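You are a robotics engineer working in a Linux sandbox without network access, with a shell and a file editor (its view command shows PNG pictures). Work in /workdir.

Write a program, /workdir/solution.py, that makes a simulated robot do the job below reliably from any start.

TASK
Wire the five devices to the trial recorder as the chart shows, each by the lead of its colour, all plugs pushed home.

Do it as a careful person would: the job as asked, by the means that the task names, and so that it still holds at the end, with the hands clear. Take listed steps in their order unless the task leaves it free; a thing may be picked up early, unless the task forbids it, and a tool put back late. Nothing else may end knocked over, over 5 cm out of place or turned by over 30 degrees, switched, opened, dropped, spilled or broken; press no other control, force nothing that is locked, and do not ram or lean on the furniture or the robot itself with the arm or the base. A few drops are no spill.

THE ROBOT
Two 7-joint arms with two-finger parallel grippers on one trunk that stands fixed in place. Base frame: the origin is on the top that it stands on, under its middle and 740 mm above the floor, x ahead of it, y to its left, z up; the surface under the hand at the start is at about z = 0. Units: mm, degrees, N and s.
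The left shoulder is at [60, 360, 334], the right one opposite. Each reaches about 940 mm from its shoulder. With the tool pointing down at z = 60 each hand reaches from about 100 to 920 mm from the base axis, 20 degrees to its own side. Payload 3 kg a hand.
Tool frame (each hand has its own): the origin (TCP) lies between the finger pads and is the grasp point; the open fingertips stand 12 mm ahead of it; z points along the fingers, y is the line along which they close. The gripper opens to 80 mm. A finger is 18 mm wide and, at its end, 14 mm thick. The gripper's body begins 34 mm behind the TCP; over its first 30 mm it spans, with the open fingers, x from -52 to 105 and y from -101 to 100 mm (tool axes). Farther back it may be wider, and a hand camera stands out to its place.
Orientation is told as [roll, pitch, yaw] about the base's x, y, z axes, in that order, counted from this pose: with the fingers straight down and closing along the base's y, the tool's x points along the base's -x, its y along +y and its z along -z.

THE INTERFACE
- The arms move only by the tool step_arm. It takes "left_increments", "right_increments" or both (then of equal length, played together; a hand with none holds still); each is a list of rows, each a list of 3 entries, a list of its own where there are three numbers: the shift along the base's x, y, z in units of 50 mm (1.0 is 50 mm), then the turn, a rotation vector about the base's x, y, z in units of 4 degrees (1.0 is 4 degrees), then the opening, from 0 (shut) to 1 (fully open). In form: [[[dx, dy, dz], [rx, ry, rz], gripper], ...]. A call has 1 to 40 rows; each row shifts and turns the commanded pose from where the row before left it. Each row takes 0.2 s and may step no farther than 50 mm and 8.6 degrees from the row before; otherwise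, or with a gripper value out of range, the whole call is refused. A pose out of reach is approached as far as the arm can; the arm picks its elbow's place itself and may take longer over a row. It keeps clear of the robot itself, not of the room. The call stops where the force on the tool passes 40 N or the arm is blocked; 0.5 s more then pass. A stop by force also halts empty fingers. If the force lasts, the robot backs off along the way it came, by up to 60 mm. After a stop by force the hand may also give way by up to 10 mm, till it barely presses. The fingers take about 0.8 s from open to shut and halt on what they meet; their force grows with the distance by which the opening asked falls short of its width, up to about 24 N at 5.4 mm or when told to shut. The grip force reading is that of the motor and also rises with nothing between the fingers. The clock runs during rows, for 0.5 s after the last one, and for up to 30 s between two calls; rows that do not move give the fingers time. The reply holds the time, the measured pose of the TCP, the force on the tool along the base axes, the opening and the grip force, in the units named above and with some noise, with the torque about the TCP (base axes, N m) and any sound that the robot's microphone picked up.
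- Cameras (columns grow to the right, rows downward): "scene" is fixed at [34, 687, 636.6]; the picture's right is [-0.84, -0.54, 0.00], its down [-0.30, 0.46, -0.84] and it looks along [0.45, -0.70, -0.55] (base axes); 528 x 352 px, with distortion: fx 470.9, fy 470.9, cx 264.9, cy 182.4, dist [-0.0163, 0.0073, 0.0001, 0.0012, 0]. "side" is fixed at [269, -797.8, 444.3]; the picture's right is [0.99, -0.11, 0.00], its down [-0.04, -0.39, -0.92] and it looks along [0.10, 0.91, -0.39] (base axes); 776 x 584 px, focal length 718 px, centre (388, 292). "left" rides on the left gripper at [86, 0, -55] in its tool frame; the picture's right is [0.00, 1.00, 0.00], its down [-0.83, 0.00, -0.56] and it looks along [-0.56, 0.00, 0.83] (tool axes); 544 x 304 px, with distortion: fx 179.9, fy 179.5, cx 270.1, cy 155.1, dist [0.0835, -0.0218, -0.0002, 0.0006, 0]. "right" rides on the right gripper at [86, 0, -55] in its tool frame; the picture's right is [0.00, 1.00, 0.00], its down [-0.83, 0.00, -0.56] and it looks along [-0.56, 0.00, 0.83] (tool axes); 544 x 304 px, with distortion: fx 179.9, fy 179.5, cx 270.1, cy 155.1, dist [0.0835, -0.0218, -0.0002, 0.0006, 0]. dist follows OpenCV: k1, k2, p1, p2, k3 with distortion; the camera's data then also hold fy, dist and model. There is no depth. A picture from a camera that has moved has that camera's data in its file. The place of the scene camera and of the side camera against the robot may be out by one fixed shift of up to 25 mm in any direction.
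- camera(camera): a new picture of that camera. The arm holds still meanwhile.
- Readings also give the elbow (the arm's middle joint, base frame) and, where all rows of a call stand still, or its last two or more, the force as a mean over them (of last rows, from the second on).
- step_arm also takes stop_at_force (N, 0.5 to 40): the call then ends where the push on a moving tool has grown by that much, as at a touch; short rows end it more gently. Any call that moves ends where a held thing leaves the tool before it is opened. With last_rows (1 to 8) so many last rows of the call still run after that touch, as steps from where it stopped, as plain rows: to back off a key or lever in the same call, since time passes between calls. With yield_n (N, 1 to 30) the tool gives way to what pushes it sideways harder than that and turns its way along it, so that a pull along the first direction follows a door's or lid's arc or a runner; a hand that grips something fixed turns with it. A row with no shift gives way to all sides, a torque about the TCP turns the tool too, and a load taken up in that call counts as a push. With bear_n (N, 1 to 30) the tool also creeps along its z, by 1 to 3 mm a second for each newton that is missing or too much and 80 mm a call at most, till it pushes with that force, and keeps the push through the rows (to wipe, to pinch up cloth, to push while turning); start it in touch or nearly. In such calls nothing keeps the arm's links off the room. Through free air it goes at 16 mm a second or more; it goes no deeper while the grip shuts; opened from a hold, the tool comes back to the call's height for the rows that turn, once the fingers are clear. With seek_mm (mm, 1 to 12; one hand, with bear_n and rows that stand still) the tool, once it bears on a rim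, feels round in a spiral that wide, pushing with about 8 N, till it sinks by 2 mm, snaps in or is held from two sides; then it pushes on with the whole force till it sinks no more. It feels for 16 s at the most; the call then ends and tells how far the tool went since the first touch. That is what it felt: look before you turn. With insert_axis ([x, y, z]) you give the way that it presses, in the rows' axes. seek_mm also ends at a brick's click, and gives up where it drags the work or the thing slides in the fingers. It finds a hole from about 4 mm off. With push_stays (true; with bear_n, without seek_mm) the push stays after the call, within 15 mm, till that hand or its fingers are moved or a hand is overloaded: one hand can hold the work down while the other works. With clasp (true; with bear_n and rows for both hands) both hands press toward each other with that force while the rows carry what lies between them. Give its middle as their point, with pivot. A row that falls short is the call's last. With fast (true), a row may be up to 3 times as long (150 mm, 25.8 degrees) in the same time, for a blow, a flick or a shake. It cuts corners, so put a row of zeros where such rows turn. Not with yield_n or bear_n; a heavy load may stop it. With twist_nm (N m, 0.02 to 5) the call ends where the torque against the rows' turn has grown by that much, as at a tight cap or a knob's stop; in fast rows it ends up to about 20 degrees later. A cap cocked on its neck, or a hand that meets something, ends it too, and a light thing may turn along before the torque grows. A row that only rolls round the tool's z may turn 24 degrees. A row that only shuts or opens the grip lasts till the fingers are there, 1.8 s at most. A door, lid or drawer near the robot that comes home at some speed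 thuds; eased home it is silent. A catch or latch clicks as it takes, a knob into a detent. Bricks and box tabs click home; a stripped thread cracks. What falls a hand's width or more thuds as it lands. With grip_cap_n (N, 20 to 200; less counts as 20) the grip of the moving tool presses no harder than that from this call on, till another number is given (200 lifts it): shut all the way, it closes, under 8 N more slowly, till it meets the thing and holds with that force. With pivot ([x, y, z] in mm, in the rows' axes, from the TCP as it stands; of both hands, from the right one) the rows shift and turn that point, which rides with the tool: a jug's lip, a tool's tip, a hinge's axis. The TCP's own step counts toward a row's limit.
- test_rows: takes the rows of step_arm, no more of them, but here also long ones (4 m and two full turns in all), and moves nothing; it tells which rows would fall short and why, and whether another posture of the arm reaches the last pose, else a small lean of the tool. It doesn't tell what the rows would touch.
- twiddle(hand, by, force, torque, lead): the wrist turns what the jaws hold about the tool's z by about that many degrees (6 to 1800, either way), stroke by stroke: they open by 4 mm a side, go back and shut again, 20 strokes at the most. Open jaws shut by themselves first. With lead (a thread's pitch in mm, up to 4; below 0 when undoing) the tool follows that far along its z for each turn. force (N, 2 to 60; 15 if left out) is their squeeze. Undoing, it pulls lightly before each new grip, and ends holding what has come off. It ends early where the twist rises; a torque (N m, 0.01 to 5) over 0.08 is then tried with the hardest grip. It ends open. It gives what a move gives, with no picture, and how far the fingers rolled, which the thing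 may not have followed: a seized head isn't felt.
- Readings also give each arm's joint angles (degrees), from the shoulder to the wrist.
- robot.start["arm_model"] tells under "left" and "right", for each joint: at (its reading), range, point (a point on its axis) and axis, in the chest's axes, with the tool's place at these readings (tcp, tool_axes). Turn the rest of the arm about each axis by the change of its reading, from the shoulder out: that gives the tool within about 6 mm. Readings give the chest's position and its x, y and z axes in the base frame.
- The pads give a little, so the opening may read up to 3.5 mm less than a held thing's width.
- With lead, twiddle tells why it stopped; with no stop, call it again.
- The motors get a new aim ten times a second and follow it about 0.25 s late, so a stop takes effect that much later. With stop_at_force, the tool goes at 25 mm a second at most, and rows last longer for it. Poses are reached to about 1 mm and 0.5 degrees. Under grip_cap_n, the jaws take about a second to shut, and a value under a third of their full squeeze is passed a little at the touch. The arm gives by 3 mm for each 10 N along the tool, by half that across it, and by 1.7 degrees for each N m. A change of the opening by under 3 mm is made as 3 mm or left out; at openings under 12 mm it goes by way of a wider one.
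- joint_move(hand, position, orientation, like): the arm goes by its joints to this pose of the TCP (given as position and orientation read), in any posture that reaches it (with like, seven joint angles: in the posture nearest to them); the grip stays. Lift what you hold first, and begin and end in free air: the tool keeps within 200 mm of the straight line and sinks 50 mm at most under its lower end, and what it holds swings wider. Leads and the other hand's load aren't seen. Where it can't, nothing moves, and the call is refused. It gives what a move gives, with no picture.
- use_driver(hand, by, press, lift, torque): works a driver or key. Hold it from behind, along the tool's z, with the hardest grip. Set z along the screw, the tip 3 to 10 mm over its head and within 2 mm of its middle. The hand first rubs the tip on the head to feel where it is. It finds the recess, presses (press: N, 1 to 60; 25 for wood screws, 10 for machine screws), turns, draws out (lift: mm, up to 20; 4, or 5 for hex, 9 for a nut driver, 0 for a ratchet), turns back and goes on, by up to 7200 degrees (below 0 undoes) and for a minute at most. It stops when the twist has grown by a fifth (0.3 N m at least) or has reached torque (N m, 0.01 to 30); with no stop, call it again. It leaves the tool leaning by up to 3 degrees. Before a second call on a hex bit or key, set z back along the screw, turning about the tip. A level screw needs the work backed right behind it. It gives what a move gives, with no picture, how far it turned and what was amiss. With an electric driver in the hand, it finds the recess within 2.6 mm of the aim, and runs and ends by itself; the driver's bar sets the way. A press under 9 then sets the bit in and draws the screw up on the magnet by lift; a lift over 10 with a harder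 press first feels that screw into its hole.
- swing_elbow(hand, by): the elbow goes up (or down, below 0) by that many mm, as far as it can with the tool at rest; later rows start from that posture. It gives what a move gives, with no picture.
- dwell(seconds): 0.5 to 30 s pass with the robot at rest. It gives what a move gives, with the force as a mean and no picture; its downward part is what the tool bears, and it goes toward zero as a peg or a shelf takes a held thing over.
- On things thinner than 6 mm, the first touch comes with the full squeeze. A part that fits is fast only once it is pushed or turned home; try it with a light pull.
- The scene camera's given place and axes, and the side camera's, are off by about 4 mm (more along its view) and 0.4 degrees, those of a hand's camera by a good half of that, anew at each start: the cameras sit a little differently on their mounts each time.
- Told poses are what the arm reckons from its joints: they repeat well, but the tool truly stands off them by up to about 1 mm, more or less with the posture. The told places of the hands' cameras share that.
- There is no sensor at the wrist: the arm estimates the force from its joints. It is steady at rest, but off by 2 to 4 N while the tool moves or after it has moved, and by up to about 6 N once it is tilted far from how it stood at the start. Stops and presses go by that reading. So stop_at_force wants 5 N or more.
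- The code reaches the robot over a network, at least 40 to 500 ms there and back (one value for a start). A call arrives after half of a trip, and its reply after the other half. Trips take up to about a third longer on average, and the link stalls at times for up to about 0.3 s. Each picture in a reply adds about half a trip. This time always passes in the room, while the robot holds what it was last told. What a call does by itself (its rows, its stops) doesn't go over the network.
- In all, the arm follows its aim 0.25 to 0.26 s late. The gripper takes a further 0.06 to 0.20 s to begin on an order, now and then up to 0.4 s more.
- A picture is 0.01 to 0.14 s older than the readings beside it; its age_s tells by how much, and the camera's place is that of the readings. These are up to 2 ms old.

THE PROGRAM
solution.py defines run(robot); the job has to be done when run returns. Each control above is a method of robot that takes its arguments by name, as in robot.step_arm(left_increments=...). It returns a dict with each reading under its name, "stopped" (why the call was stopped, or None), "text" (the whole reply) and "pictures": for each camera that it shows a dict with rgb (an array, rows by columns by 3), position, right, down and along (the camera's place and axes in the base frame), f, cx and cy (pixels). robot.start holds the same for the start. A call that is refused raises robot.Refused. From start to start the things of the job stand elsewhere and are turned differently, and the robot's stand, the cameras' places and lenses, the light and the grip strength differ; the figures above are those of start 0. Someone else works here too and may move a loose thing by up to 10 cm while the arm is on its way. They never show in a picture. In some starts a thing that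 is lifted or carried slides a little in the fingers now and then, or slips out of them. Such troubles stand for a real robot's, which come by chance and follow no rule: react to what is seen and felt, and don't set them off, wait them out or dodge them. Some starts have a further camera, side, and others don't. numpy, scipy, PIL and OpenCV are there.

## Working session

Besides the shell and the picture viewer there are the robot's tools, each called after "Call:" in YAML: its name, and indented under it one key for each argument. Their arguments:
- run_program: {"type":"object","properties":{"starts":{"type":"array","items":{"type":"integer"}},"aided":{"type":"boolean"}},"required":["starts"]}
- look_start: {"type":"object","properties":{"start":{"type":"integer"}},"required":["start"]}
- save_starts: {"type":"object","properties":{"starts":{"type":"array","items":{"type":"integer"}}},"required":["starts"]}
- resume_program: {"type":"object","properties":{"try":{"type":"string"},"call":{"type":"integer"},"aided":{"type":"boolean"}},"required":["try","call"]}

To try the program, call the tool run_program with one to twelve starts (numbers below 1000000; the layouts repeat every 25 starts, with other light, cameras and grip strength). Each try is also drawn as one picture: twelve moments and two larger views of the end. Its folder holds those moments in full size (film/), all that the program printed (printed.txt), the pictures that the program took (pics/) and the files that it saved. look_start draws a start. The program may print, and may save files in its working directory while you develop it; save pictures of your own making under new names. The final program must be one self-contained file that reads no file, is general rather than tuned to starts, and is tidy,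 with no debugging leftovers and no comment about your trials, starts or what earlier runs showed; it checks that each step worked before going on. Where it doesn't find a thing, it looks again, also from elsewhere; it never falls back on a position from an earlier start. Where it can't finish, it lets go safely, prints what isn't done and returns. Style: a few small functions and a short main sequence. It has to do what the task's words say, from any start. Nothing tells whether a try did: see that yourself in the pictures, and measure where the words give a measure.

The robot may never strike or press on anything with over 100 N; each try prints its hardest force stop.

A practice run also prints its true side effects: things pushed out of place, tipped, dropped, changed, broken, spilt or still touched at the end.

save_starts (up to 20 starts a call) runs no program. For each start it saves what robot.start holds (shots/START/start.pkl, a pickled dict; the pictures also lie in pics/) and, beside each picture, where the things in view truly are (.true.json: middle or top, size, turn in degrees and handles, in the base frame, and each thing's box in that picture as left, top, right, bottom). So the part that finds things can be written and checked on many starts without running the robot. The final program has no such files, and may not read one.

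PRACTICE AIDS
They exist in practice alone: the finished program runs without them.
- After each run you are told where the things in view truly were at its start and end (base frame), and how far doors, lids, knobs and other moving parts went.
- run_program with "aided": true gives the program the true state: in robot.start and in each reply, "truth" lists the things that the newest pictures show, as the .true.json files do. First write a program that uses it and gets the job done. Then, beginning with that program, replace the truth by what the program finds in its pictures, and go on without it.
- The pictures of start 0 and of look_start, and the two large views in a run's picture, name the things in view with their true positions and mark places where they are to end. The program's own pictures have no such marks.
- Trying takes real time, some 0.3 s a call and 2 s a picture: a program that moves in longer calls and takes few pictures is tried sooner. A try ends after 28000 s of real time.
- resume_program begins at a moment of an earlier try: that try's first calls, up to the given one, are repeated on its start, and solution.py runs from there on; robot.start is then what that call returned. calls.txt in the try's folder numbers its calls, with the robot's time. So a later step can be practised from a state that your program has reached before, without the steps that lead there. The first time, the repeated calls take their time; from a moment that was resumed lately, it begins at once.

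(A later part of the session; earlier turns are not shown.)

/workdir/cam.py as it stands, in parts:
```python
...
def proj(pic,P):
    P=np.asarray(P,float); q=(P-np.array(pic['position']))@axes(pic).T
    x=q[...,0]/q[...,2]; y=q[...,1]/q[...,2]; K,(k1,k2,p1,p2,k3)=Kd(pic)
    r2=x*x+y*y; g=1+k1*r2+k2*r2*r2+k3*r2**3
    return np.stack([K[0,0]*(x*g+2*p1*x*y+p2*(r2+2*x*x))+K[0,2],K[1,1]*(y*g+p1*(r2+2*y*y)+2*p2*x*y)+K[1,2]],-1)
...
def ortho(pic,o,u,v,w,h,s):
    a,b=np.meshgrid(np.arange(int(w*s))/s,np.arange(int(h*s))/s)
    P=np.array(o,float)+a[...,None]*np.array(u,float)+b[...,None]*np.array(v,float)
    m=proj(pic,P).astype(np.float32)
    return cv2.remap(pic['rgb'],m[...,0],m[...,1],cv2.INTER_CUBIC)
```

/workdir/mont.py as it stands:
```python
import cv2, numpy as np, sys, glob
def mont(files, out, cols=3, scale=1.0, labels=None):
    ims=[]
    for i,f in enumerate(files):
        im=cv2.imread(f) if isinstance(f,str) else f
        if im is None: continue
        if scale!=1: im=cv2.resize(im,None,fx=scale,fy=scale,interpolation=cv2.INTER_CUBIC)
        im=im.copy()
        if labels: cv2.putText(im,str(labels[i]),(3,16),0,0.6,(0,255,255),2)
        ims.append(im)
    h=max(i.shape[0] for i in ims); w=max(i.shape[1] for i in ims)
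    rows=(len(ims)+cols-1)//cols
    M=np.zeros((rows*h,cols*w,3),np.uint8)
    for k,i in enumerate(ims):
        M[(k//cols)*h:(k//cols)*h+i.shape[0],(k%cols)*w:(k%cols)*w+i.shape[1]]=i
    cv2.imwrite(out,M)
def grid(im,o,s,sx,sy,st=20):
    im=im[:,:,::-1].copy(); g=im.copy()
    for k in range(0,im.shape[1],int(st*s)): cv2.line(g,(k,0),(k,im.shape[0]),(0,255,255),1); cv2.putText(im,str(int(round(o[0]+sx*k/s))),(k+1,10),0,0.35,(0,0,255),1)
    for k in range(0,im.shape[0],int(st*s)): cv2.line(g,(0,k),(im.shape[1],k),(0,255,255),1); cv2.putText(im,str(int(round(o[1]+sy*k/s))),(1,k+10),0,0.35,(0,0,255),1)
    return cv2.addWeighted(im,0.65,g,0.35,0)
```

Call:
run_program:
  starts: [0,8,13,15,16,19,20,23]

```text
start 0: the program ran to its end; ended at 46 s after 32 calls; force stops 0; side effects: none; picture: runs/010_start0/film.png
truly, at the start (base frame, mm): green lead middle [236.0, 91.0, 3.0]; green plug middle [354.0, 154.0, 7.0], turned -71.0 degrees; green plug middle [368.0, 109.0, 8.0], turned -72.0 degrees; blue lead middle [336.0, 249.0, 3.0]; blue plug middle [461.0, 263.0, 7.0], turned -94.0 degrees; blue plug middle [457.0, 216.0, 7.0], turned -94.0 degrees; orange lead middle [350.0, 111.0, 3.0]; orange plug middle [474.0, 121.0, 7.0], turned -96.0 degrees; orange plug middle [470.0, 73.0, 7.0], turned -97.0 degrees; red lead middle [286.0, -201.0, 3.0]; red plug middle [409.0, -256.0, 8.0], turned -124.0 degrees; red plug middle [381.0, -296.0, 8.0], turned -124.0 degrees; black lead middle [356.0, -114.0, 3.0]; black plug middle [475.0, -148.0, 6.0], turned -117.0 degrees; black plug middle [453.0, -190.0, 6.0], turned -117.0 degrees; wiring chart middle [737.0, 15.0, 173.0], turned -89.0 degrees
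truly, at the end (base frame, mm): green lead middle [236.0, 91.0, 3.0]; green plug middle [354.0, 154.0, 7.0], turned -71.0 degrees; green plug middle [368.0, 109.0, 8.0], turned -72.0 degrees; blue lead middle [336.0, 249.0, 3.0]; blue plug middle [461.0, 263.0, 7.0], turned -94.0 degrees; blue plug middle [457.0, 216.0, 7.0], turned -94.0 degrees; orange lead middle [350.0, 111.0, 3.0]; orange plug middle [474.0, 121.0, 7.0], turned -96.0 degrees; orange plug middle [470.0, 73.0, 7.0], turned -97.0 degrees; red lead middle [286.0, -201.0, 3.0]; red plug middle [409.0, -256.0, 8.0], turned -124.0 degrees; red plug middle [381.0, -296.0, 8.0], turned -124.0 degrees; black lead middle [356.0, -114.0, 3.0]; black plug middle [475.0, -148.0, 6.0], turned -117.0 degrees; black plug middle [453.0, -190.0, 6.0], turned -117.0 degrees; wiring chart middle [737.0, 15.0, 173.0], turned -89.0 degrees

start 8: the program ran to its end; ended at 30 s after 32 calls; force stops 0; side effects: none; picture: runs/010_start8/film.png
truly, at the start (base frame, mm): green lead middle [220.0, 155.0, 3.0]; green plug middle [352.0, 141.0, 8.0], turned -105.0 degrees; green plug middle [340.0, 96.0, 8.0], turned -105.0 degrees; blue lead middle [252.0, 213.0, 4.0]; blue plug middle [342.0, 301.0, 7.0], turned -57.0 degrees; blue plug middle [368.0, 261.0, 7.0], turned -57.0 degrees; orange lead middle [348.0, 52.0, 3.0]; orange plug middle [473.0, 55.0, 7.0], turned -100.0 degrees; orange plug middle [465.0, 8.0, 7.0], turned -100.0 degrees; red lead middle [245.0, -357.0, 3.0]; red plug middle [335.0, -258.0, 8.0], turned -53.0 degrees; red plug middle [364.0, -296.0, 8.0], turned -53.0 degrees; black lead middle [265.0, -95.0, 3.0]; black plug middle [388.0, -78.0, 6.0], turned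 -93.0 degrees; black plug middle [385.0, -126.0, 6.0], turned -94.0 degrees; wiring chart middle [727.0, 93.0, 173.0], turned -91.0 degrees
truly, at the end (base frame, mm): green lead middle [220.0, 155.0, 3.0]; green plug middle [352.0, 141.0, 8.0], turned -105.0 degrees; green plug middle [340.0, 96.0, 8.0], turned -105.0 degrees; blue lead middle [252.0, 213.0, 4.0]; blue plug middle [342.0, 301.0, 7.0], turned -57.0 degrees; blue plug middle [368.0, 261.0, 7.0], turned -57.0 degrees; orange lead middle [348.0, 52.0, 3.0]; orange plug middle [473.0, 55.0, 7.0], turned -100.0 degrees; orange plug middle [465.0, 8.0, 7.0], turned -100.0 degrees; red lead middle [245.0, -357.0, 3.0]; red plug middle [335.0, -258.0, 8.0], turned -53.0 degrees; red plug middle [364.0, -296.0, 8.0], turned -53.0 degrees; black lead middle [265.0, -95.0, 3.0]; black plug middle [388.0, -78.0, 6.0], turned -93.0 degrees; black plug middle [385.0, -126.0, 6.0], turned -94.0 degrees; wiring chart middle [727.0, 93.0, 173.0], turned -91.0 degrees

start 13: the program ran to its end; ended at 34 s after 32 calls; force stops 0; side effects: none; picture: runs/010_start13/film.png
truly, at the start (base frame, mm): green lead middle [335.0, -44.0, 3.0]; green plug middle [455.0, 15.0, 8.0], turned -74.0 degrees; green plug middle [468.0, -31.0, 8.0], turned -74.0 degrees; blue lead middle [257.0, 95.0, 3.0]; blue plug middle [347.0, 183.0, 7.0], turned -57.0 degrees; blue plug middle [373.0, 143.0, 7.0], turned -57.0 degrees; orange lead middle [363.0, -199.0, 7.0]; orange plug middle [459.0, -122.0, 7.0], turned -63.0 degrees; orange plug middle [481.0, -165.0, 7.0], turned -63.0 degrees; red lead middle [266.0, -382.0, 3.0]; red plug middle [388.0, -328.0, 8.0], turned -76.0 degrees;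 red plug middle [400.0, -375.0, 8.0], turned -76.0 degrees; black lead middle [262.0, -195.0, 2.0]; black plug middle [382.0, -169.0, 6.0], turned -89.0 degrees; black plug middle [383.0, -217.0, 6.0], turned -89.0 degrees; wiring chart middle [740.0, -109.0, 173.0], turned -90.0 degrees
truly, at the end (base frame, mm): green lead middle [335.0, -44.0, 3.0]; green plug middle [455.0, 15.0, 8.0], turned -74.0 degrees; green plug middle [468.0, -31.0, 8.0], turned -74.0 degrees; blue lead middle [257.0, 95.0, 3.0]; blue plug middle [347.0, 183.0, 7.0], turned -57.0 degrees; blue plug middle [373.0, 143.0, 7.0], turned -57.0 degrees; orange lead middle [363.0, -199.0, 7.0]; orange plug middle [459.0, -122.0, 7.0], turned -63.0 degrees; orange plug middle [481.0, -165.0, 7.0], turned -63.0 degrees; red lead middle [266.0, -382.0, 3.0]; red plug middle [388.0, -328.0, 8.0], turned -76.0 degrees; red plug middle [400.0, -375.0, 8.0], turned -76.0 degrees; black lead middle [262.0, -195.0, 2.0]; black plug middle [382.0, -169.0, 6.0], turned -89.0 degrees; black plug middle [383.0, -217.0, 6.0], turned -89.0 degrees; wiring chart middle [740.0, -109.0, 173.0], turned -90.0 degrees

start 15: the program ran to its end; ended at 36 s after 32 calls; force stops 0; side effects: none; picture: runs/010_start15/film.png
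truly, at the start (base frame, mm): green lead middle [357.0, 145.0, 5.0]; green plug middle [486.0, 103.0, 8.0], turned -124.0 degrees; green plug middle [460.0, 63.0, 8.0], turned -124.0 degrees; blue lead middle [225.0, 154.0, 3.0]; blue plug middle [309.0, 247.0, 7.0], turned -53.0 degrees; blue plug middle [338.0, 209.0, 7.0], turned -53.0 degrees; orange lead middle [341.0, -144.0, 3.0]; orange plug middle [448.0, -80.0, 7.0], turned -70.0 degrees; orange plug middle [465.0, -125.0, 7.0], turned -70.0 degrees; red lead middle [255.0, -275.0, 4.0]; red plug middle [380.0, -329.0, 7.0], turned -122.0 degrees; red plug middle [351.0, -365.0, 7.0], turned -119.0 degrees; black lead middle [271.0, -216.0, 3.0]; black plug middle [396.0, -205.0, 6.0], turned -92.0 degrees; black plug middle [387.0, -250.0, 6.0], turned -98.0 degrees; wiring chart middle [733.0, -45.0, 173.0], turned -92.0 degrees
truly, at the end (base frame, mm): green lead middle [357.0, 145.0, 5.0]; green plug middle [486.0, 103.0, 8.0], turned -124.0 degrees; green plug middle [460.0, 63.0, 8.0], turned -124.0 degrees; blue lead middle [225.0, 154.0, 3.0]; blue plug middle [309.0, 247.0, 7.0], turned -53.0 degrees; blue plug middle [338.0, 209.0, 7.0], turned -53.0 degrees; orange lead middle [341.0, -144.0, 3.0]; orange plug middle [448.0, -80.0, 7.0], turned -70.0 degrees; orange plug middle [465.0, -125.0, 7.0], turned -70.0 degrees; red lead middle [255.0, -275.0, 4.0]; red plug middle [380.0, -329.0, 7.0], turned -122.0 degrees; red plug middle [351.0, -365.0, 7.0], turned -119.0 degrees; black lead middle [271.0, -216.0, 3.0]; black plug middle [396.0, -205.0, 6.0], turned -92.0 degrees; black plug middle [387.0, -250.0, 6.0], turned -98.0 degrees; wiring chart middle [733.0, -45.0, 173.0],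 turned -92.0 degrees

start 16: the program ran to its end; ended at 31 s after 32 calls; force stops 0; side effects: none; picture: runs/010_start16/film.png
truly, at the start (base frame, mm): green lead middle [297.0, 117.0, 3.0]; green plug middle [431.0, 116.0, 8.0], turned -101.0 degrees; green plug middle [422.0, 69.0, 8.0], turned -101.0 degrees; blue lead middle [309.0, 184.0, 3.0]; blue plug middle [431.0, 215.0, 7.0], turned -86.0 degrees; blue plug middle [434.0, 167.0, 7.0], turned -86.0 degrees; orange lead middle [309.0, -20.0, 3.0]; orange plug middle [427.0, 21.0, 7.0], turned -82.0 degrees; orange plug middle [434.0, -26.0, 7.0], turned -82.0 degrees; red lead middle [303.0, -315.0, 3.0]; red plug middle [436.0, -335.0, 8.0], turned -109.0 degrees; red plug middle [420.0, -381.0, 8.0], turned -109.0 degrees; black lead middle [365.0, -169.0, 3.0]; black plug middle [484.0, -199.0, 6.0], turned -116.0 degrees; black plug middle [464.0, -243.0, 6.0], turned -116.0 degrees; wiring chart middle [730.0, -104.0, 173.0], turned -92.0 degrees
truly, at the end (base frame, mm): green lead middle [297.0, 117.0, 3.0]; green plug middle [431.0, 116.0, 8.0], turned -101.0 degrees; green plug middle [422.0, 69.0, 8.0], turned -101.0 degrees; blue lead middle [309.0, 184.0, 3.0]; blue plug middle [431.0, 215.0, 7.0], turned -86.0 degrees; blue plug middle [434.0, 167.0, 7.0], turned -86.0 degrees; orange lead middle [309.0, -20.0, 3.0]; orange plug middle [427.0, 21.0, 7.0], turned -82.0 degrees; orange plug middle [434.0, -26.0, 7.0], turned -82.0 degrees; red lead middle [303.0, -315.0, 3.0]; red plug middle [436.0, -335.0, 8.0], turned -109.0 degrees; red plug middle [420.0, -381.0, 8.0], turned -109.0 degrees; black lead middle [365.0, -169.0, 3.0]; black plug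 middle [484.0, -199.0, 6.0], turned -116.0 degrees; black plug middle [464.0, -243.0, 6.0], turned -116.0 degrees; wiring chart middle [730.0, -104.0, 173.0], turned -92.0 degrees

start 19: the program ran to its end; ended at 47 s after 32 calls; force stops 0; side effects: none; picture: runs/010_start19/film.png
truly, at the start (base frame, mm): green lead middle [260.0, 275.0, 3.0]; green plug middle [394.0, 280.0, 8.0], turned -99.0 degrees; green plug middle [387.0, 233.0, 8.0], turned -99.0 degrees; blue lead middle [276.0, 370.0, 3.0]; blue plug middle [402.0, 375.0, 7.0], turned -99.0 degrees; blue plug middle [394.0, 328.0, 7.0], turned -99.0 degrees; orange lead middle [341.0, 154.0, 3.0]; orange plug middle [466.0, 166.0, 7.0], turned -96.0 degrees; orange plug middle [461.0, 118.0, 7.0], turned -96.0 degrees; red lead middle [350.0, -201.0, 3.0]; red plug middle [447.0, -108.0, 8.0], turned -57.0 degrees; red plug middle [474.0, -148.0, 8.0], turned -57.0 degrees; black lead middle [339.0, -22.0, 3.0]; black plug middle [452.0, 28.0, 6.0], turned -77.0 degrees; black plug middle [462.0, -19.0, 6.0], turned -77.0 degrees; wiring chart middle [727.0, 68.0, 173.0], turned -91.0 degrees
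truly, at the end (base frame, mm): green lead middle [260.0, 275.0, 3.0]; green plug middle [394.0, 280.0, 8.0], turned -99.0 degrees; green plug middle [387.0, 233.0, 8.0], turned -99.0 degrees; blue lead middle [276.0, 370.0, 3.0]; blue plug middle [402.0, 375.0, 7.0], turned -99.0 degrees; blue plug middle [394.0, 328.0, 7.0], turned -99.0 degrees; orange lead middle [341.0, 154.0, 3.0]; orange plug middle [466.0, 166.0, 7.0], turned -96.0 degrees; orange plug middle [461.0, 118.0, 7.0], turned -96.0 degrees; red lead middle [350.0, -201.0, 3.0]; red plug middle [447.0, -108.0, 8.0], turned -57.0 degrees; red plug middle [474.0, -148.0, 8.0], turned -57.0 degrees; black lead middle [339.0, -22.0, 3.0]; black plug middle [452.0, 28.0, 6.0], turned -77.0 degrees; black plug middle [462.0, -19.0, 6.0], turned -77.0 degrees; wiring chart middle [727.0, 68.0, 173.0], turned -91.0 degrees

start 20: the program ran to its end; ended at 31 s after 32 calls; force stops 0; side effects: none; picture: runs/010_start20/film.png
truly, at the start (base frame, mm): green lead middle [309.0, 170.0, 3.0]; green plug middle [442.0, 165.0, 8.0], turned -103.0 degrees; green plug middle [432.0, 118.0, 8.0], turned -103.0 degrees; blue lead middle [268.0, 357.0, 3.0]; blue plug middle [384.0, 308.0, 7.0], turned -124.0 degrees; blue plug middle [357.0, 268.0, 7.0], turned -124.0 degrees; orange lead middle [251.0, 41.0, 4.0]; orange plug middle [377.0, 52.0, 7.0], turned -96.0 degrees; orange plug middle [369.0, -2.0, 7.0], turned -99.0 degrees; red lead middle [224.0, -202.0, 3.0]; red plug middle [354.0, -234.0, 8.0], turned -114.0 degrees; red plug middle [335.0, -278.0, 8.0], turned -114.0 degrees; black lead middle [366.0, -7.0, 3.0]; black plug middle [481.0, -54.0, 6.0], turned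 -124.0 degrees; black plug middle [452.0, -93.0, 6.0], turned -122.0 degrees; wiring chart middle [736.0, 32.0, 173.0], turned -88.0 degrees
truly, at the end (base frame, mm): green lead middle [309.0, 170.0, 3.0]; green plug middle [442.0, 165.0, 8.0], turned -103.0 degrees; green plug middle [432.0, 118.0, 8.0], turned -103.0 degrees; blue lead middle [268.0, 357.0, 3.0]; blue plug middle [384.0, 308.0, 7.0], turned -124.0 degrees; blue plug middle [357.0, 268.0, 7.0], turned -124.0 degrees; orange lead middle [251.0, 41.0, 4.0]; orange plug middle [377.0, 52.0, 7.0], turned -96.0 degrees; orange plug middle [369.0, -2.0, 7.0], turned -99.0 degrees; red lead middle [224.0, -202.0, 3.0]; red plug middle [354.0, -234.0, 8.0], turned -114.0 degrees; red plug middle [335.0, -278.0, 8.0], turned -114.0 degrees; black lead middle [366.0, -7.0, 3.0]; black plug middle [481.0, -54.0, 6.0], turned -124.0 degrees; black plug middle [452.0, -93.0, 6.0], turned -122.0 degrees; wiring chart middle [736.0, 32.0, 173.0], turned -88.0 degrees

start 23: the program ran to its end; ended at 34 s after 32 calls; force stops 0; side effects: none; picture: runs/010_start23/film.png
truly, at the start (base frame, mm): green lead middle [313.0, 90.0, 3.0]; green plug middle [427.0, 160.0, 8.0], turned -69.0 degrees; green plug middle [445.0, 116.0, 8.0], turned -69.0 degrees; blue lead middle [349.0, 302.0, 3.0]; blue plug middle [469.0, 264.0, 7.0], turned -118.0 degrees; blue plug middle [447.0, 222.0, 7.0], turned -118.0 degrees; orange lead middle [321.0, -59.0, 3.0]; orange plug middle [443.0, -30.0, 7.0], turned -88.0 degrees; orange plug middle [445.0, -78.0, 7.0], turned -88.0 degrees; red lead middle [269.0, -334.0, 3.0]; red plug middle [384.0, -266.0, 8.0], turned -70.0 degrees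; red plug middle [401.0, -311.0, 8.0], turned -70.0 degrees; black lead middle [301.0, -139.0, 3.0]; black plug middle [424.0, -132.0, 6.0], turned -98.0 degrees; black plug middle [418.0, -179.0, 6.0], turned -98.0 degrees; wiring chart middle [731.0, 10.0, 173.0], turned -88.0 degrees
truly, at the end (base frame, mm): green lead middle [313.0, 90.0, 3.0]; green plug middle [427.0, 160.0, 8.0], turned -69.0 degrees; green plug middle [445.0, 116.0, 8.0], turned -69.0 degrees; blue lead middle [349.0, 302.0, 3.0]; blue plug middle [469.0, 264.0, 7.0], turned -118.0 degrees; blue plug middle [447.0, 222.0, 7.0], turned -118.0 degrees; orange lead middle [321.0, -59.0, 3.0]; orange plug middle [443.0, -30.0, 7.0], turned -88.0 degrees; orange plug middle [445.0, -78.0, 7.0], turned -88.0 degrees; red lead middle [269.0, -334.0, 3.0]; red plug middle [384.0, -266.0, 8.0], turned -70.0 degrees; red plug middle [401.0, -311.0, 8.0], turned -70.0 degrees; black lead middle [301.0, -139.0, 3.0]; black plug middle [424.0, -132.0, 6.0], turned -98.0 degrees; black plug middle [418.0, -179.0, 6.0], turned -98.0 degrees; wiring chart middle [731.0, 10.0, 173.0], turned -88.0 degrees
```

```bash
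cd /workdir
python3 -c "
from mont import *
from cam import *
import pickle
ims=[];tops=[]
for s in (0,8,13,15,16,19,20,23):
    log=pickle.load(open(f'runs/010_start{s}/log.pkl','rb'))
    rows=[log[k] for k in (2,3,4,8,7,6)]
    S=1.8
    ys=480-np.arange(int(940*S))/S
    best=np.argmin([abs(ys-l[2][1]) for l in rows],0)
    O=np.array([ortho(l[4],[510,480,75],[0,-1,0],[0,0,-1],940,85,S) for l in rows])
    ims.append(O[best,:,np.arange(len(ys))].transpose(1,0,2)[:,:,::-1])
mont(ims,'v/a.png',1,1,(0,8,13,15,16,19,20,23))
"
```

```text
(no output)
```

View /workdir/v/a.png

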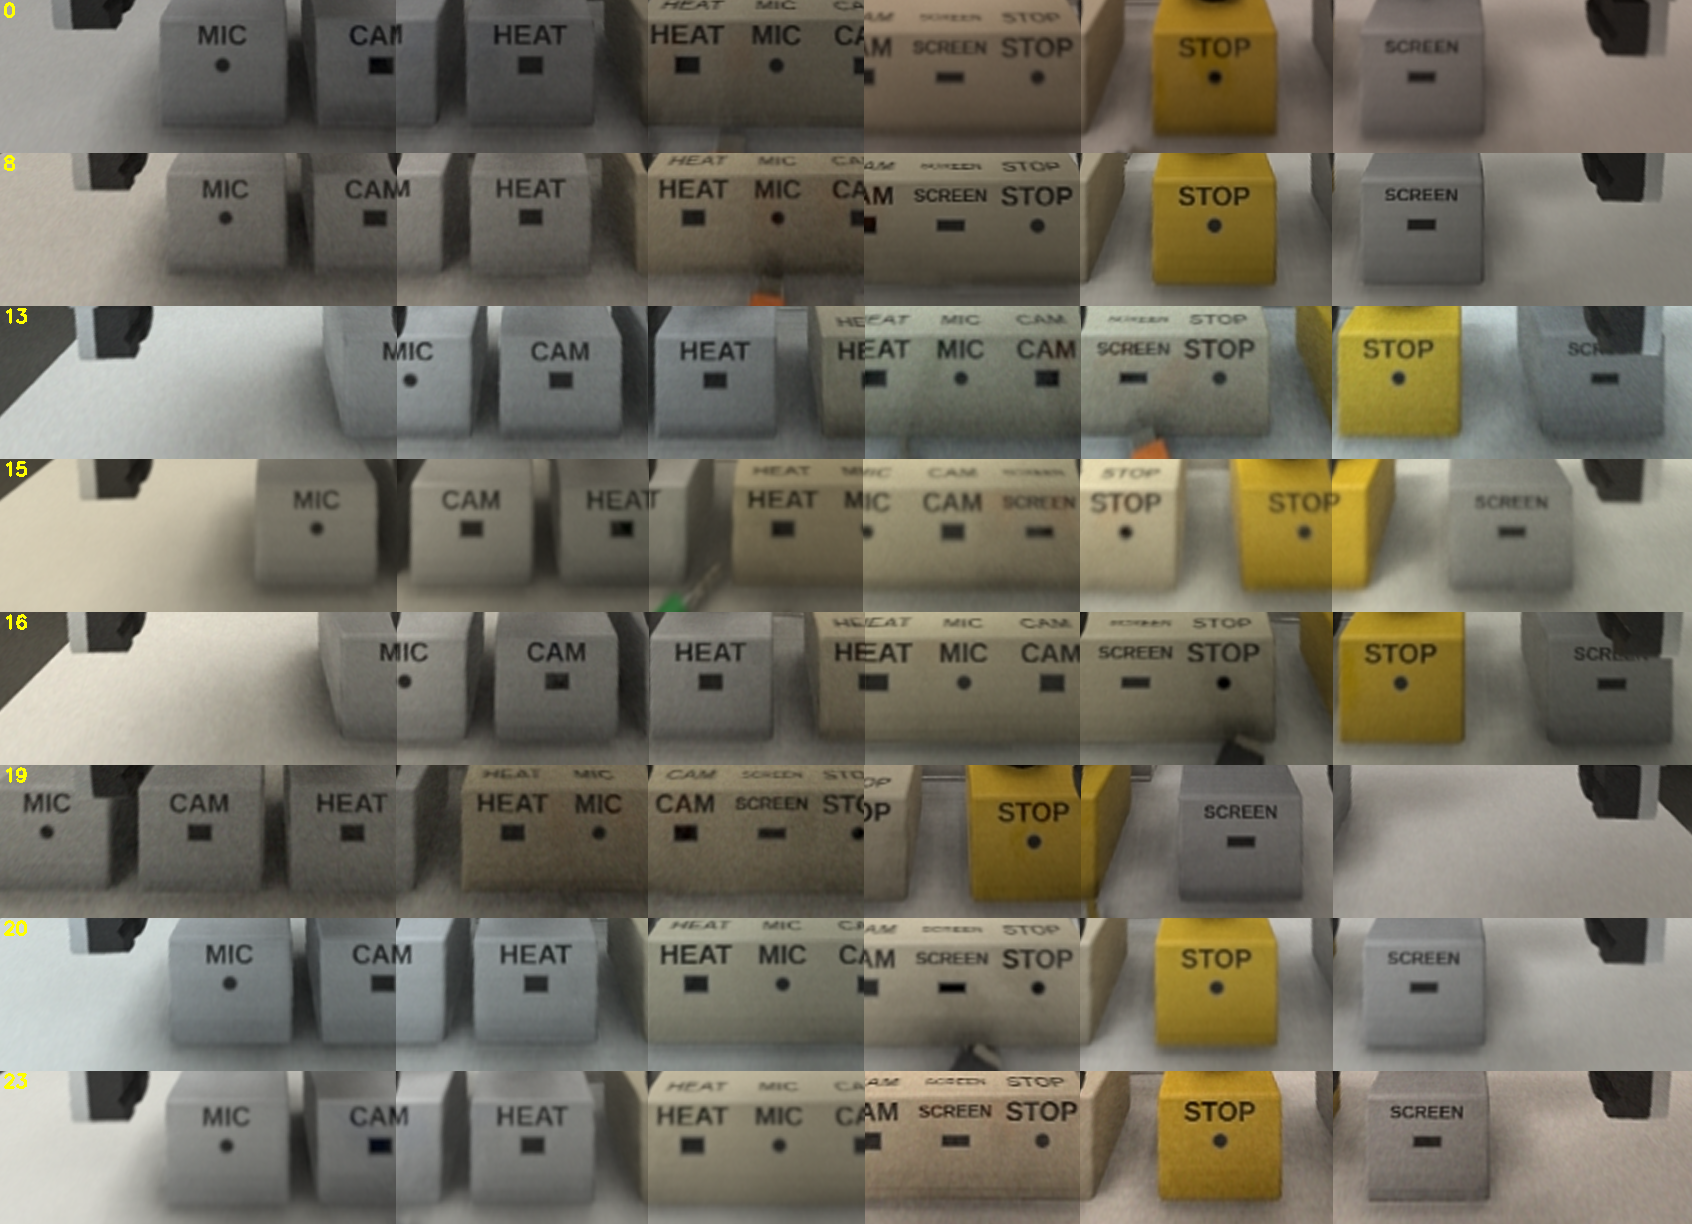

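```bash
cd /workdir
python3 -c "
from mont import *
from cam import *
import pickle
for s in range(25):
    d=pickle.load(open(f'shots/{s}/start.pkl','rb'))
    o=[]
    for h in ('left','right'):
        p=d['pictures'][h]; o.append((p['rgb'].shape[:2],p['f'],p['fy'],p['cx'],p['cy'],p['dist'][:2].tolist(),np.round(p['position']-d[h+'_position'],1).tolist(),np.round(p['along'],2).tolist()))
    if s<7: print(s,o[0],o[1][1:5],o[1][6])
ims=[]
for s in (0,8,13,15,16,19,20,23):
    log=pickle.load(open(f'runs/010_start{s}/log.pkl','rb'))
    for k in (5,9):
        im=log[k][4]['rgb'][::-1,::-1,::-1]
        ims.append(cv2.resize(np.hstack([im[50:115,150:215],im[50:115,330:395]]),None,fx=3,fy=3,interpolation=cv2.INTER_CUBIC))
mont(ims,'v/a.png',4)
"
```

```text
0 ((304, 544), 179.9, 179.5, 270.1, 155.1, [0.0835, -0.0218], [-85.1, 1.3, 55.4], [0.56, 0.0, -0.83]) (179.9, 179.5, 270.1, 155.1) [-86.8, 0.4, 54.8]
1 ((304, 544), 179.9, 179.5, 270.1, 155.1, [0.0835, -0.0218], [-86.9, 0.0, 55.0], [0.56, 0.0, -0.83]) (179.9, 179.5, 270.1, 155.1) [-85.6, -1.1, 54.9]
2 ((304, 544), 179.9, 179.5, 270.1, 155.1, [0.0835, -0.0218], [-84.5, 0.4, 55.3], [0.56, 0.0, -0.83]) (179.9, 179.5, 270.1, 155.1) [-86.4, 1.4, 54.9]
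3 ((304, 544), 179.9, 179.5, 270.1, 155.1, [0.0835, -0.0218], [-86.5, 0.7, 55.2], [0.56, 0.0, -0.83]) (179.9, 179.5, 270.1, 155.1) [-86.6, -1.1, 54.8]
4 ((304, 544), 179.9, 179.5, 270.1, 155.1, [0.0835, -0.0218], [-87.0, 0.1, 55.4], [0.56, -0.0, -0.83]) (179.9, 179.5, 270.1, 155.1) [-85.0, -1.3, 55.1]
5 ((304, 544), 179.9, 179.5, 270.1, 155.1, [0.0835, -0.0218], [-85.5, 1.1, 54.8], [0.56, -0.0, -0.83]) (179.9, 179.5, 270.1, 155.1) [-86.6, 0.3, 55.0]
6 ((304, 544), 179.9, 179.5, 270.1, 155.1, [0.0835, -0.0218], [-85.8, 1.4, 55.0], [0.56, -0.0, -0.83]) (179.9, 179.5, 270.1, 155.1) [-87.0, -0.4, 54.8]
```

View /workdir/v/a.png

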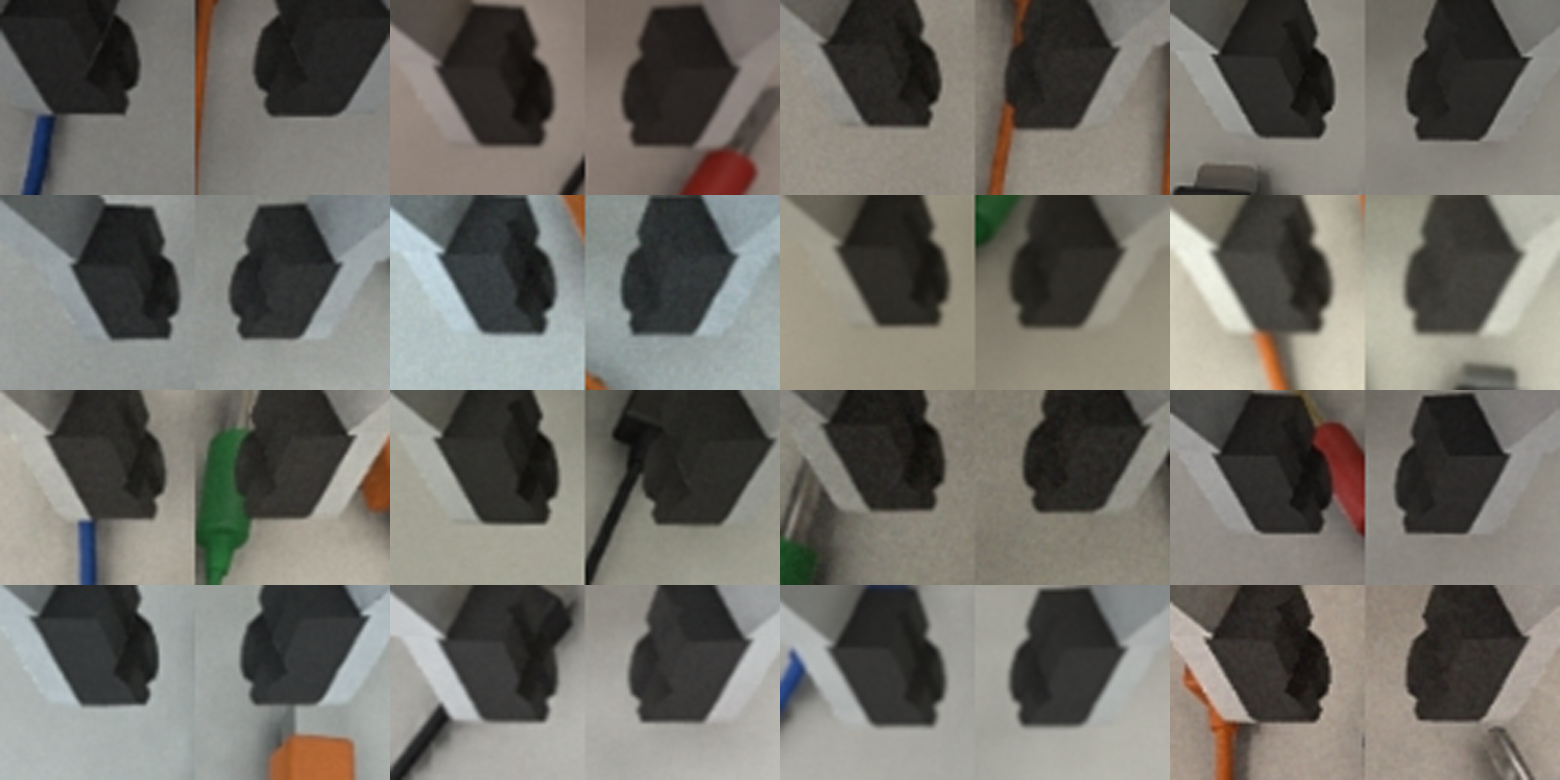

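```bash
cd /workdir; cat > cal1.py <<'E'
from mont import *
from cam import *
import pickle
from scipy.optimize import least_squares
AX=np.array([[0,1,0],[-0.8272,0,-0.5619],[-0.5619,0,0.8272]])
MOUNT=np.array([86.,0,-55])
def pads(pics):
    g=[cv2.GaussianBlur(p['rgb'].max(2).astype(np.float32),(0,0),0.8) for p in pics]
    g=np.max([a/np.median(a[170:260,140:400]) for a in g],0)
    out=[]
    for u0 in (185,355):
        w=g[185:270,u0-45:u0+45]
        s=cv2.blur(w,(15,21)); v,u=np.unravel_index(np.argmin(s),s.shape)
        thr=(s.min()+np.percentile(w,60))/2
        n,lab=cv2.connectedComponents(cv2.morphologyEx((w<thr).astype(np.uint8),cv2.MORPH_OPEN,np.ones((3,3))))
        m=lab==lab[v,u]; vv,uu=np.nonzero(m)
        out.append((uu.mean()+u0-45,vv.mean()+185,m.sum(),vv.min()+185,vv.max()+185))
    return np.array(out),g
if __name__=='__main__':
    ims=[];A=[]
    for s in (0,8,13,15,16,19,20,23):
        log=pickle.load(open(f'runs/010_start{s}/log.pkl','rb'))
        for h in ('left','right'):
            P=[l[4] for l in log if l[1]==h]
            o,g=pads(P); A.append(o); print(s,h,np.round(o,1).tolist())
            ims.append(cv2.cvtColor((np.clip(g[185:270,140:400],0,1.2)*200).astype(np.uint8),cv2.COLOR_GRAY2BGR))
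    print(np.mean(A,0))
    mont(ims,'v/a.png',4,1.5)
E
python3 cal1.py
```

```text
0 left [[171.3, 241.4, 1843.0, 215.0, 269.0], [371.3, 243.5, 2026.0, 216.0, 269.0]]
0 right [[182.7, 227.5, 1328.0, 205.0, 251.0], [358.3, 228.6, 1400.0, 205.0, 252.0]]
8 left [[186.0, 233.2, 1279.0, 211.0, 257.0], [364.3, 239.1, 1756.0, 212.0, 269.0]]
8 right [[180.6, 229.9, 1399.0, 207.0, 254.0], [359.0, 232.5, 1510.0, 208.0, 257.0]]
13 left [[184.5, 227.3, 1207.0, 206.0, 250.0], [351.7, 228.0, 1270.0, 206.0, 250.0]]
13 right [[183.6, 229.4, 1310.0, 207.0, 253.0], [356.9, 230.7, 1349.0, 208.0, 254.0]]
15 left [[183.9, 231.5, 1255.0, 209.0, 255.0], [356.3, 233.9, 1395.0, 210.0, 258.0]]
15 right [[181.8, 230.1, 1326.0, 208.0, 254.0], [359.8, 232.4, 1507.0, 208.0, 260.0]]
16 left [[181.7, 233.7, 1373.0, 211.0, 258.0], [357.3, 233.9, 1398.0, 211.0, 257.0]]
16 right [[173.9, 232.5, 1531.0, 208.0, 258.0], [356.8, 233.6, 1518.0, 209.0, 259.0]]
19 left [[178.0, 236.5, 1447.0, 213.0, 261.0], [358.1, 237.6, 1466.0, 214.0, 262.0]]
19 right [[185.5, 228.1, 1301.0, 206.0, 252.0], [358.8, 229.1, 1398.0, 206.0, 252.0]]
20 left [[178.5, 237.7, 1477.0, 214.0, 263.0], [362.1, 239.4, 1669.0, 214.0, 265.0]]
20 right [[180.0, 230.9, 1390.0, 208.0, 255.0], [357.4, 232.3, 1456.0, 208.0, 256.0]]
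23 left [[183.8, 229.1, 1293.0, 207.0, 253.0], [358.4, 230.7, 1470.0, 207.0, 256.0]]
23 right [[180.7, 231.8, 1427.0, 208.0, 257.0], [360.2, 232.2, 1502.0, 208.0, 256.0]]
[[ 181.0299617   231.91437938 1386.625       208.9375      256.25      ]
 [ 359.1604429   233.59891288 1505.625       209.375       258.25      ]]
```

View /workdir/v/a.png

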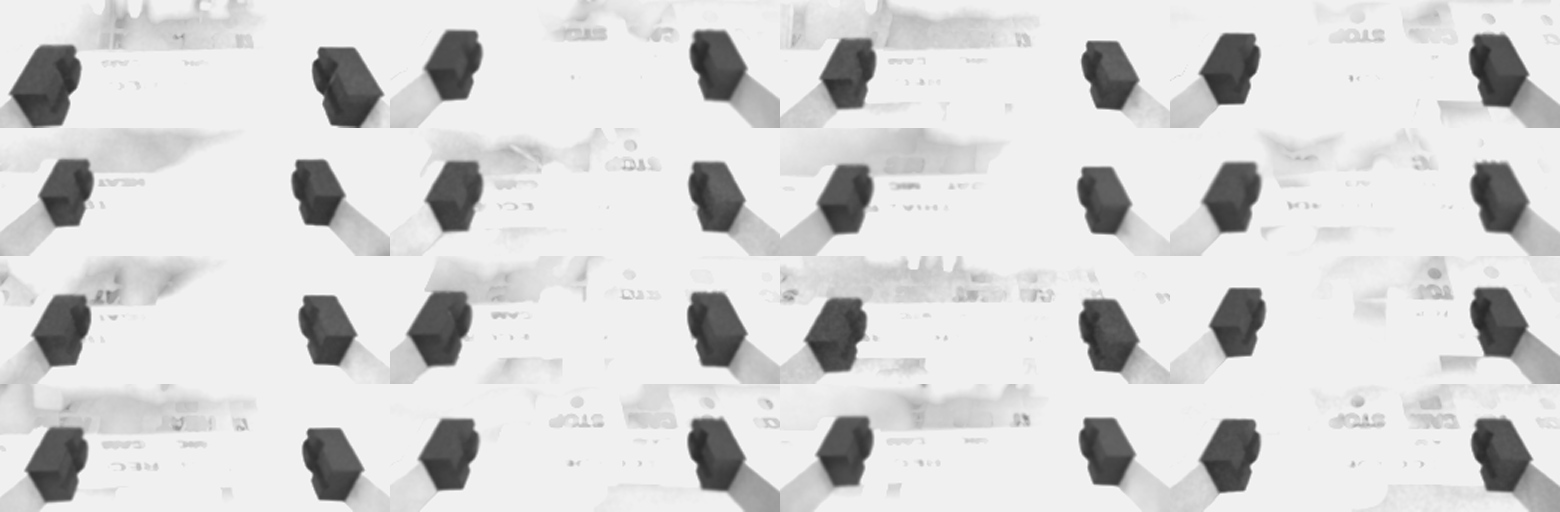

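```bash
cd /workdir; cat > cal2.py <<'E'
from cal1 import *
from scipy.ndimage import map_coordinates
def campic(pic,t): return dict(pic,position=MOUNT+t,right=AX[0],down=AX[1],along=AX[2])
def edges(m):
    x1,x0,z1,z0,yi,yo=m
    ring=np.array([[x1,yi,z1],[x1,yo,z1],[x1,yo,z0],[x0,yo,z0],[x0,yi,z0],[x0,yi,z0+5]])
    f=np.linspace(0.2,0.8,7)[:,None]
    P=np.concatenate([a+f*(b-a) for a,b in zip(ring,ring[1:])][:4]); T=np.repeat(np.diff(ring,axis=0),7,0)[:28]
    return np.r_[P,P*[1,-1,1]],np.r_[T,T*[-1,1,-1]]
def found(g,pic,t,m,r):
    P,T=edges(m); c=campic(pic,t); uv=proj(c,P); d=proj(c,P+0.01*T)-uv; d/=np.linalg.norm(d,axis=1,keepdims=True)
    n=np.c_[d[:,1],-d[:,0]]
    s=np.arange(-r,r+0.01,0.1); q=uv[:,None]+s[:,None]*n[:,None]
    f=lambda q: map_coordinates(g,[q[...,1],q[...,0]],order=3)
    gr=f(q+n[:,None]*0.7)-f(q-n[:,None]*0.7)
    return uv+s[gr.argmax(1)][:,None]*n,n
if __name__=='__main__':
    C=[]
    for s in (0,8,13,15,16,19,20,23):
        log=pickle.load(open(f'runs/010_start{s}/log.pkl','rb'))
        for h in ('left','right'):
            P=[l[4] for l in log if l[1]==h]
            o,g=pads(P)
            t=least_squares(lambda t:(proj(campic(P[0],t),[[0,-44,3],[0,44,3]])-o[:,:2]).ravel(),np.zeros(3)).x
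            C.append([g,P[0],t])
    m=np.array([9,-9,12,-7,41,49.])
    for it,r in enumerate((6,4,3,2,2)):
        F=[found(g,p,t,m,r) for g,p,t in C]
        def res(v):
            mm=np.r_[9,v[0],12,v[1],41,v[2]]; P,_=edges(mm); T=v[3:].reshape(-1,3)
            return np.concatenate([((proj(campic(c[1],t),P)-f[0])*f[1]).sum(1) for c,t,f in zip(C,T,F)]+[T.mean(0)@AX[2][:,None]*30])
        o=least_squares(res,np.r_[m[1],m[3],m[5],np.ravel([c[2] for c in C])],loss='soft_l1',f_scale=0.3)
        m=np.r_[9,o.x[0],12,o.x[1],41,o.x[2]]
        for c,t in zip(C,o.x[3:].reshape(-1,3)): c[2]=t
        print(m,np.median(abs(o.fun)))
    T=np.array([c[2] for c in C]); print(np.round(T@AX.T,1).tolist(),T.mean(0))
    ims=[]
    for (g,p,t),f in zip(C,F):
        im=cv2.cvtColor((np.clip(cv2.resize(g[190:280,140:220],None,fx=5,fy=5,interpolation=cv2.INTER_CUBIC),0,1.2)*200).astype(np.uint8),cv2.COLOR_GRAY2BGR)
        for q in proj(campic(p,t),edges(m)[0]): cv2.circle(im,tuple(((q-[140,190])*5+2).astype(int).tolist()),2,(0,0,255),-1)
        ims.append(im)
    mont(ims[:8],'v/a.png',4)
E
python3 cal2.py
```

```text
[ 9.         -6.76899651 12.         -5.29401303 41.         50.78935202] 0.3479580233494761
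[ 9.         -9.45341386 12.         -3.23142961 41.         50.86896312] 0.17711622847631492
[  9.         -10.76673456  12.          -2.44654416  41.
  50.83779524] 0.14468471338734465
[  9.         -10.78300354  12.          -2.4160528   41.
  50.82471129] 0.1226055449639433
[  9.         -10.78307639  12.          -2.41309261  41.
  50.82236214] 0.11026715999766894
[[-0.1, -3.0, 10.0], [-0.0, -1.0, -1.3], [-3.2, -2.9, 1.3], [0.5, -1.9, 0.1], [1.5, -2.7, -6.0], [0.1, -2.4, -2.0], [0.5, -4.2, -3.5], [0.0, -2.1, -0.4], [0.5, -4.0, -1.0], [2.5, -1.9, 2.9], [1.2, -4.6, 1.4], [-0.8, -1.8, -2.4], [0.4, -4.5, 2.5], [1.1, -2.4, -0.3], [0.0, -2.1, -2.3], [0.0, -2.1, 1.0]] [2.24534871 0.25619355 1.5252193 ]
```

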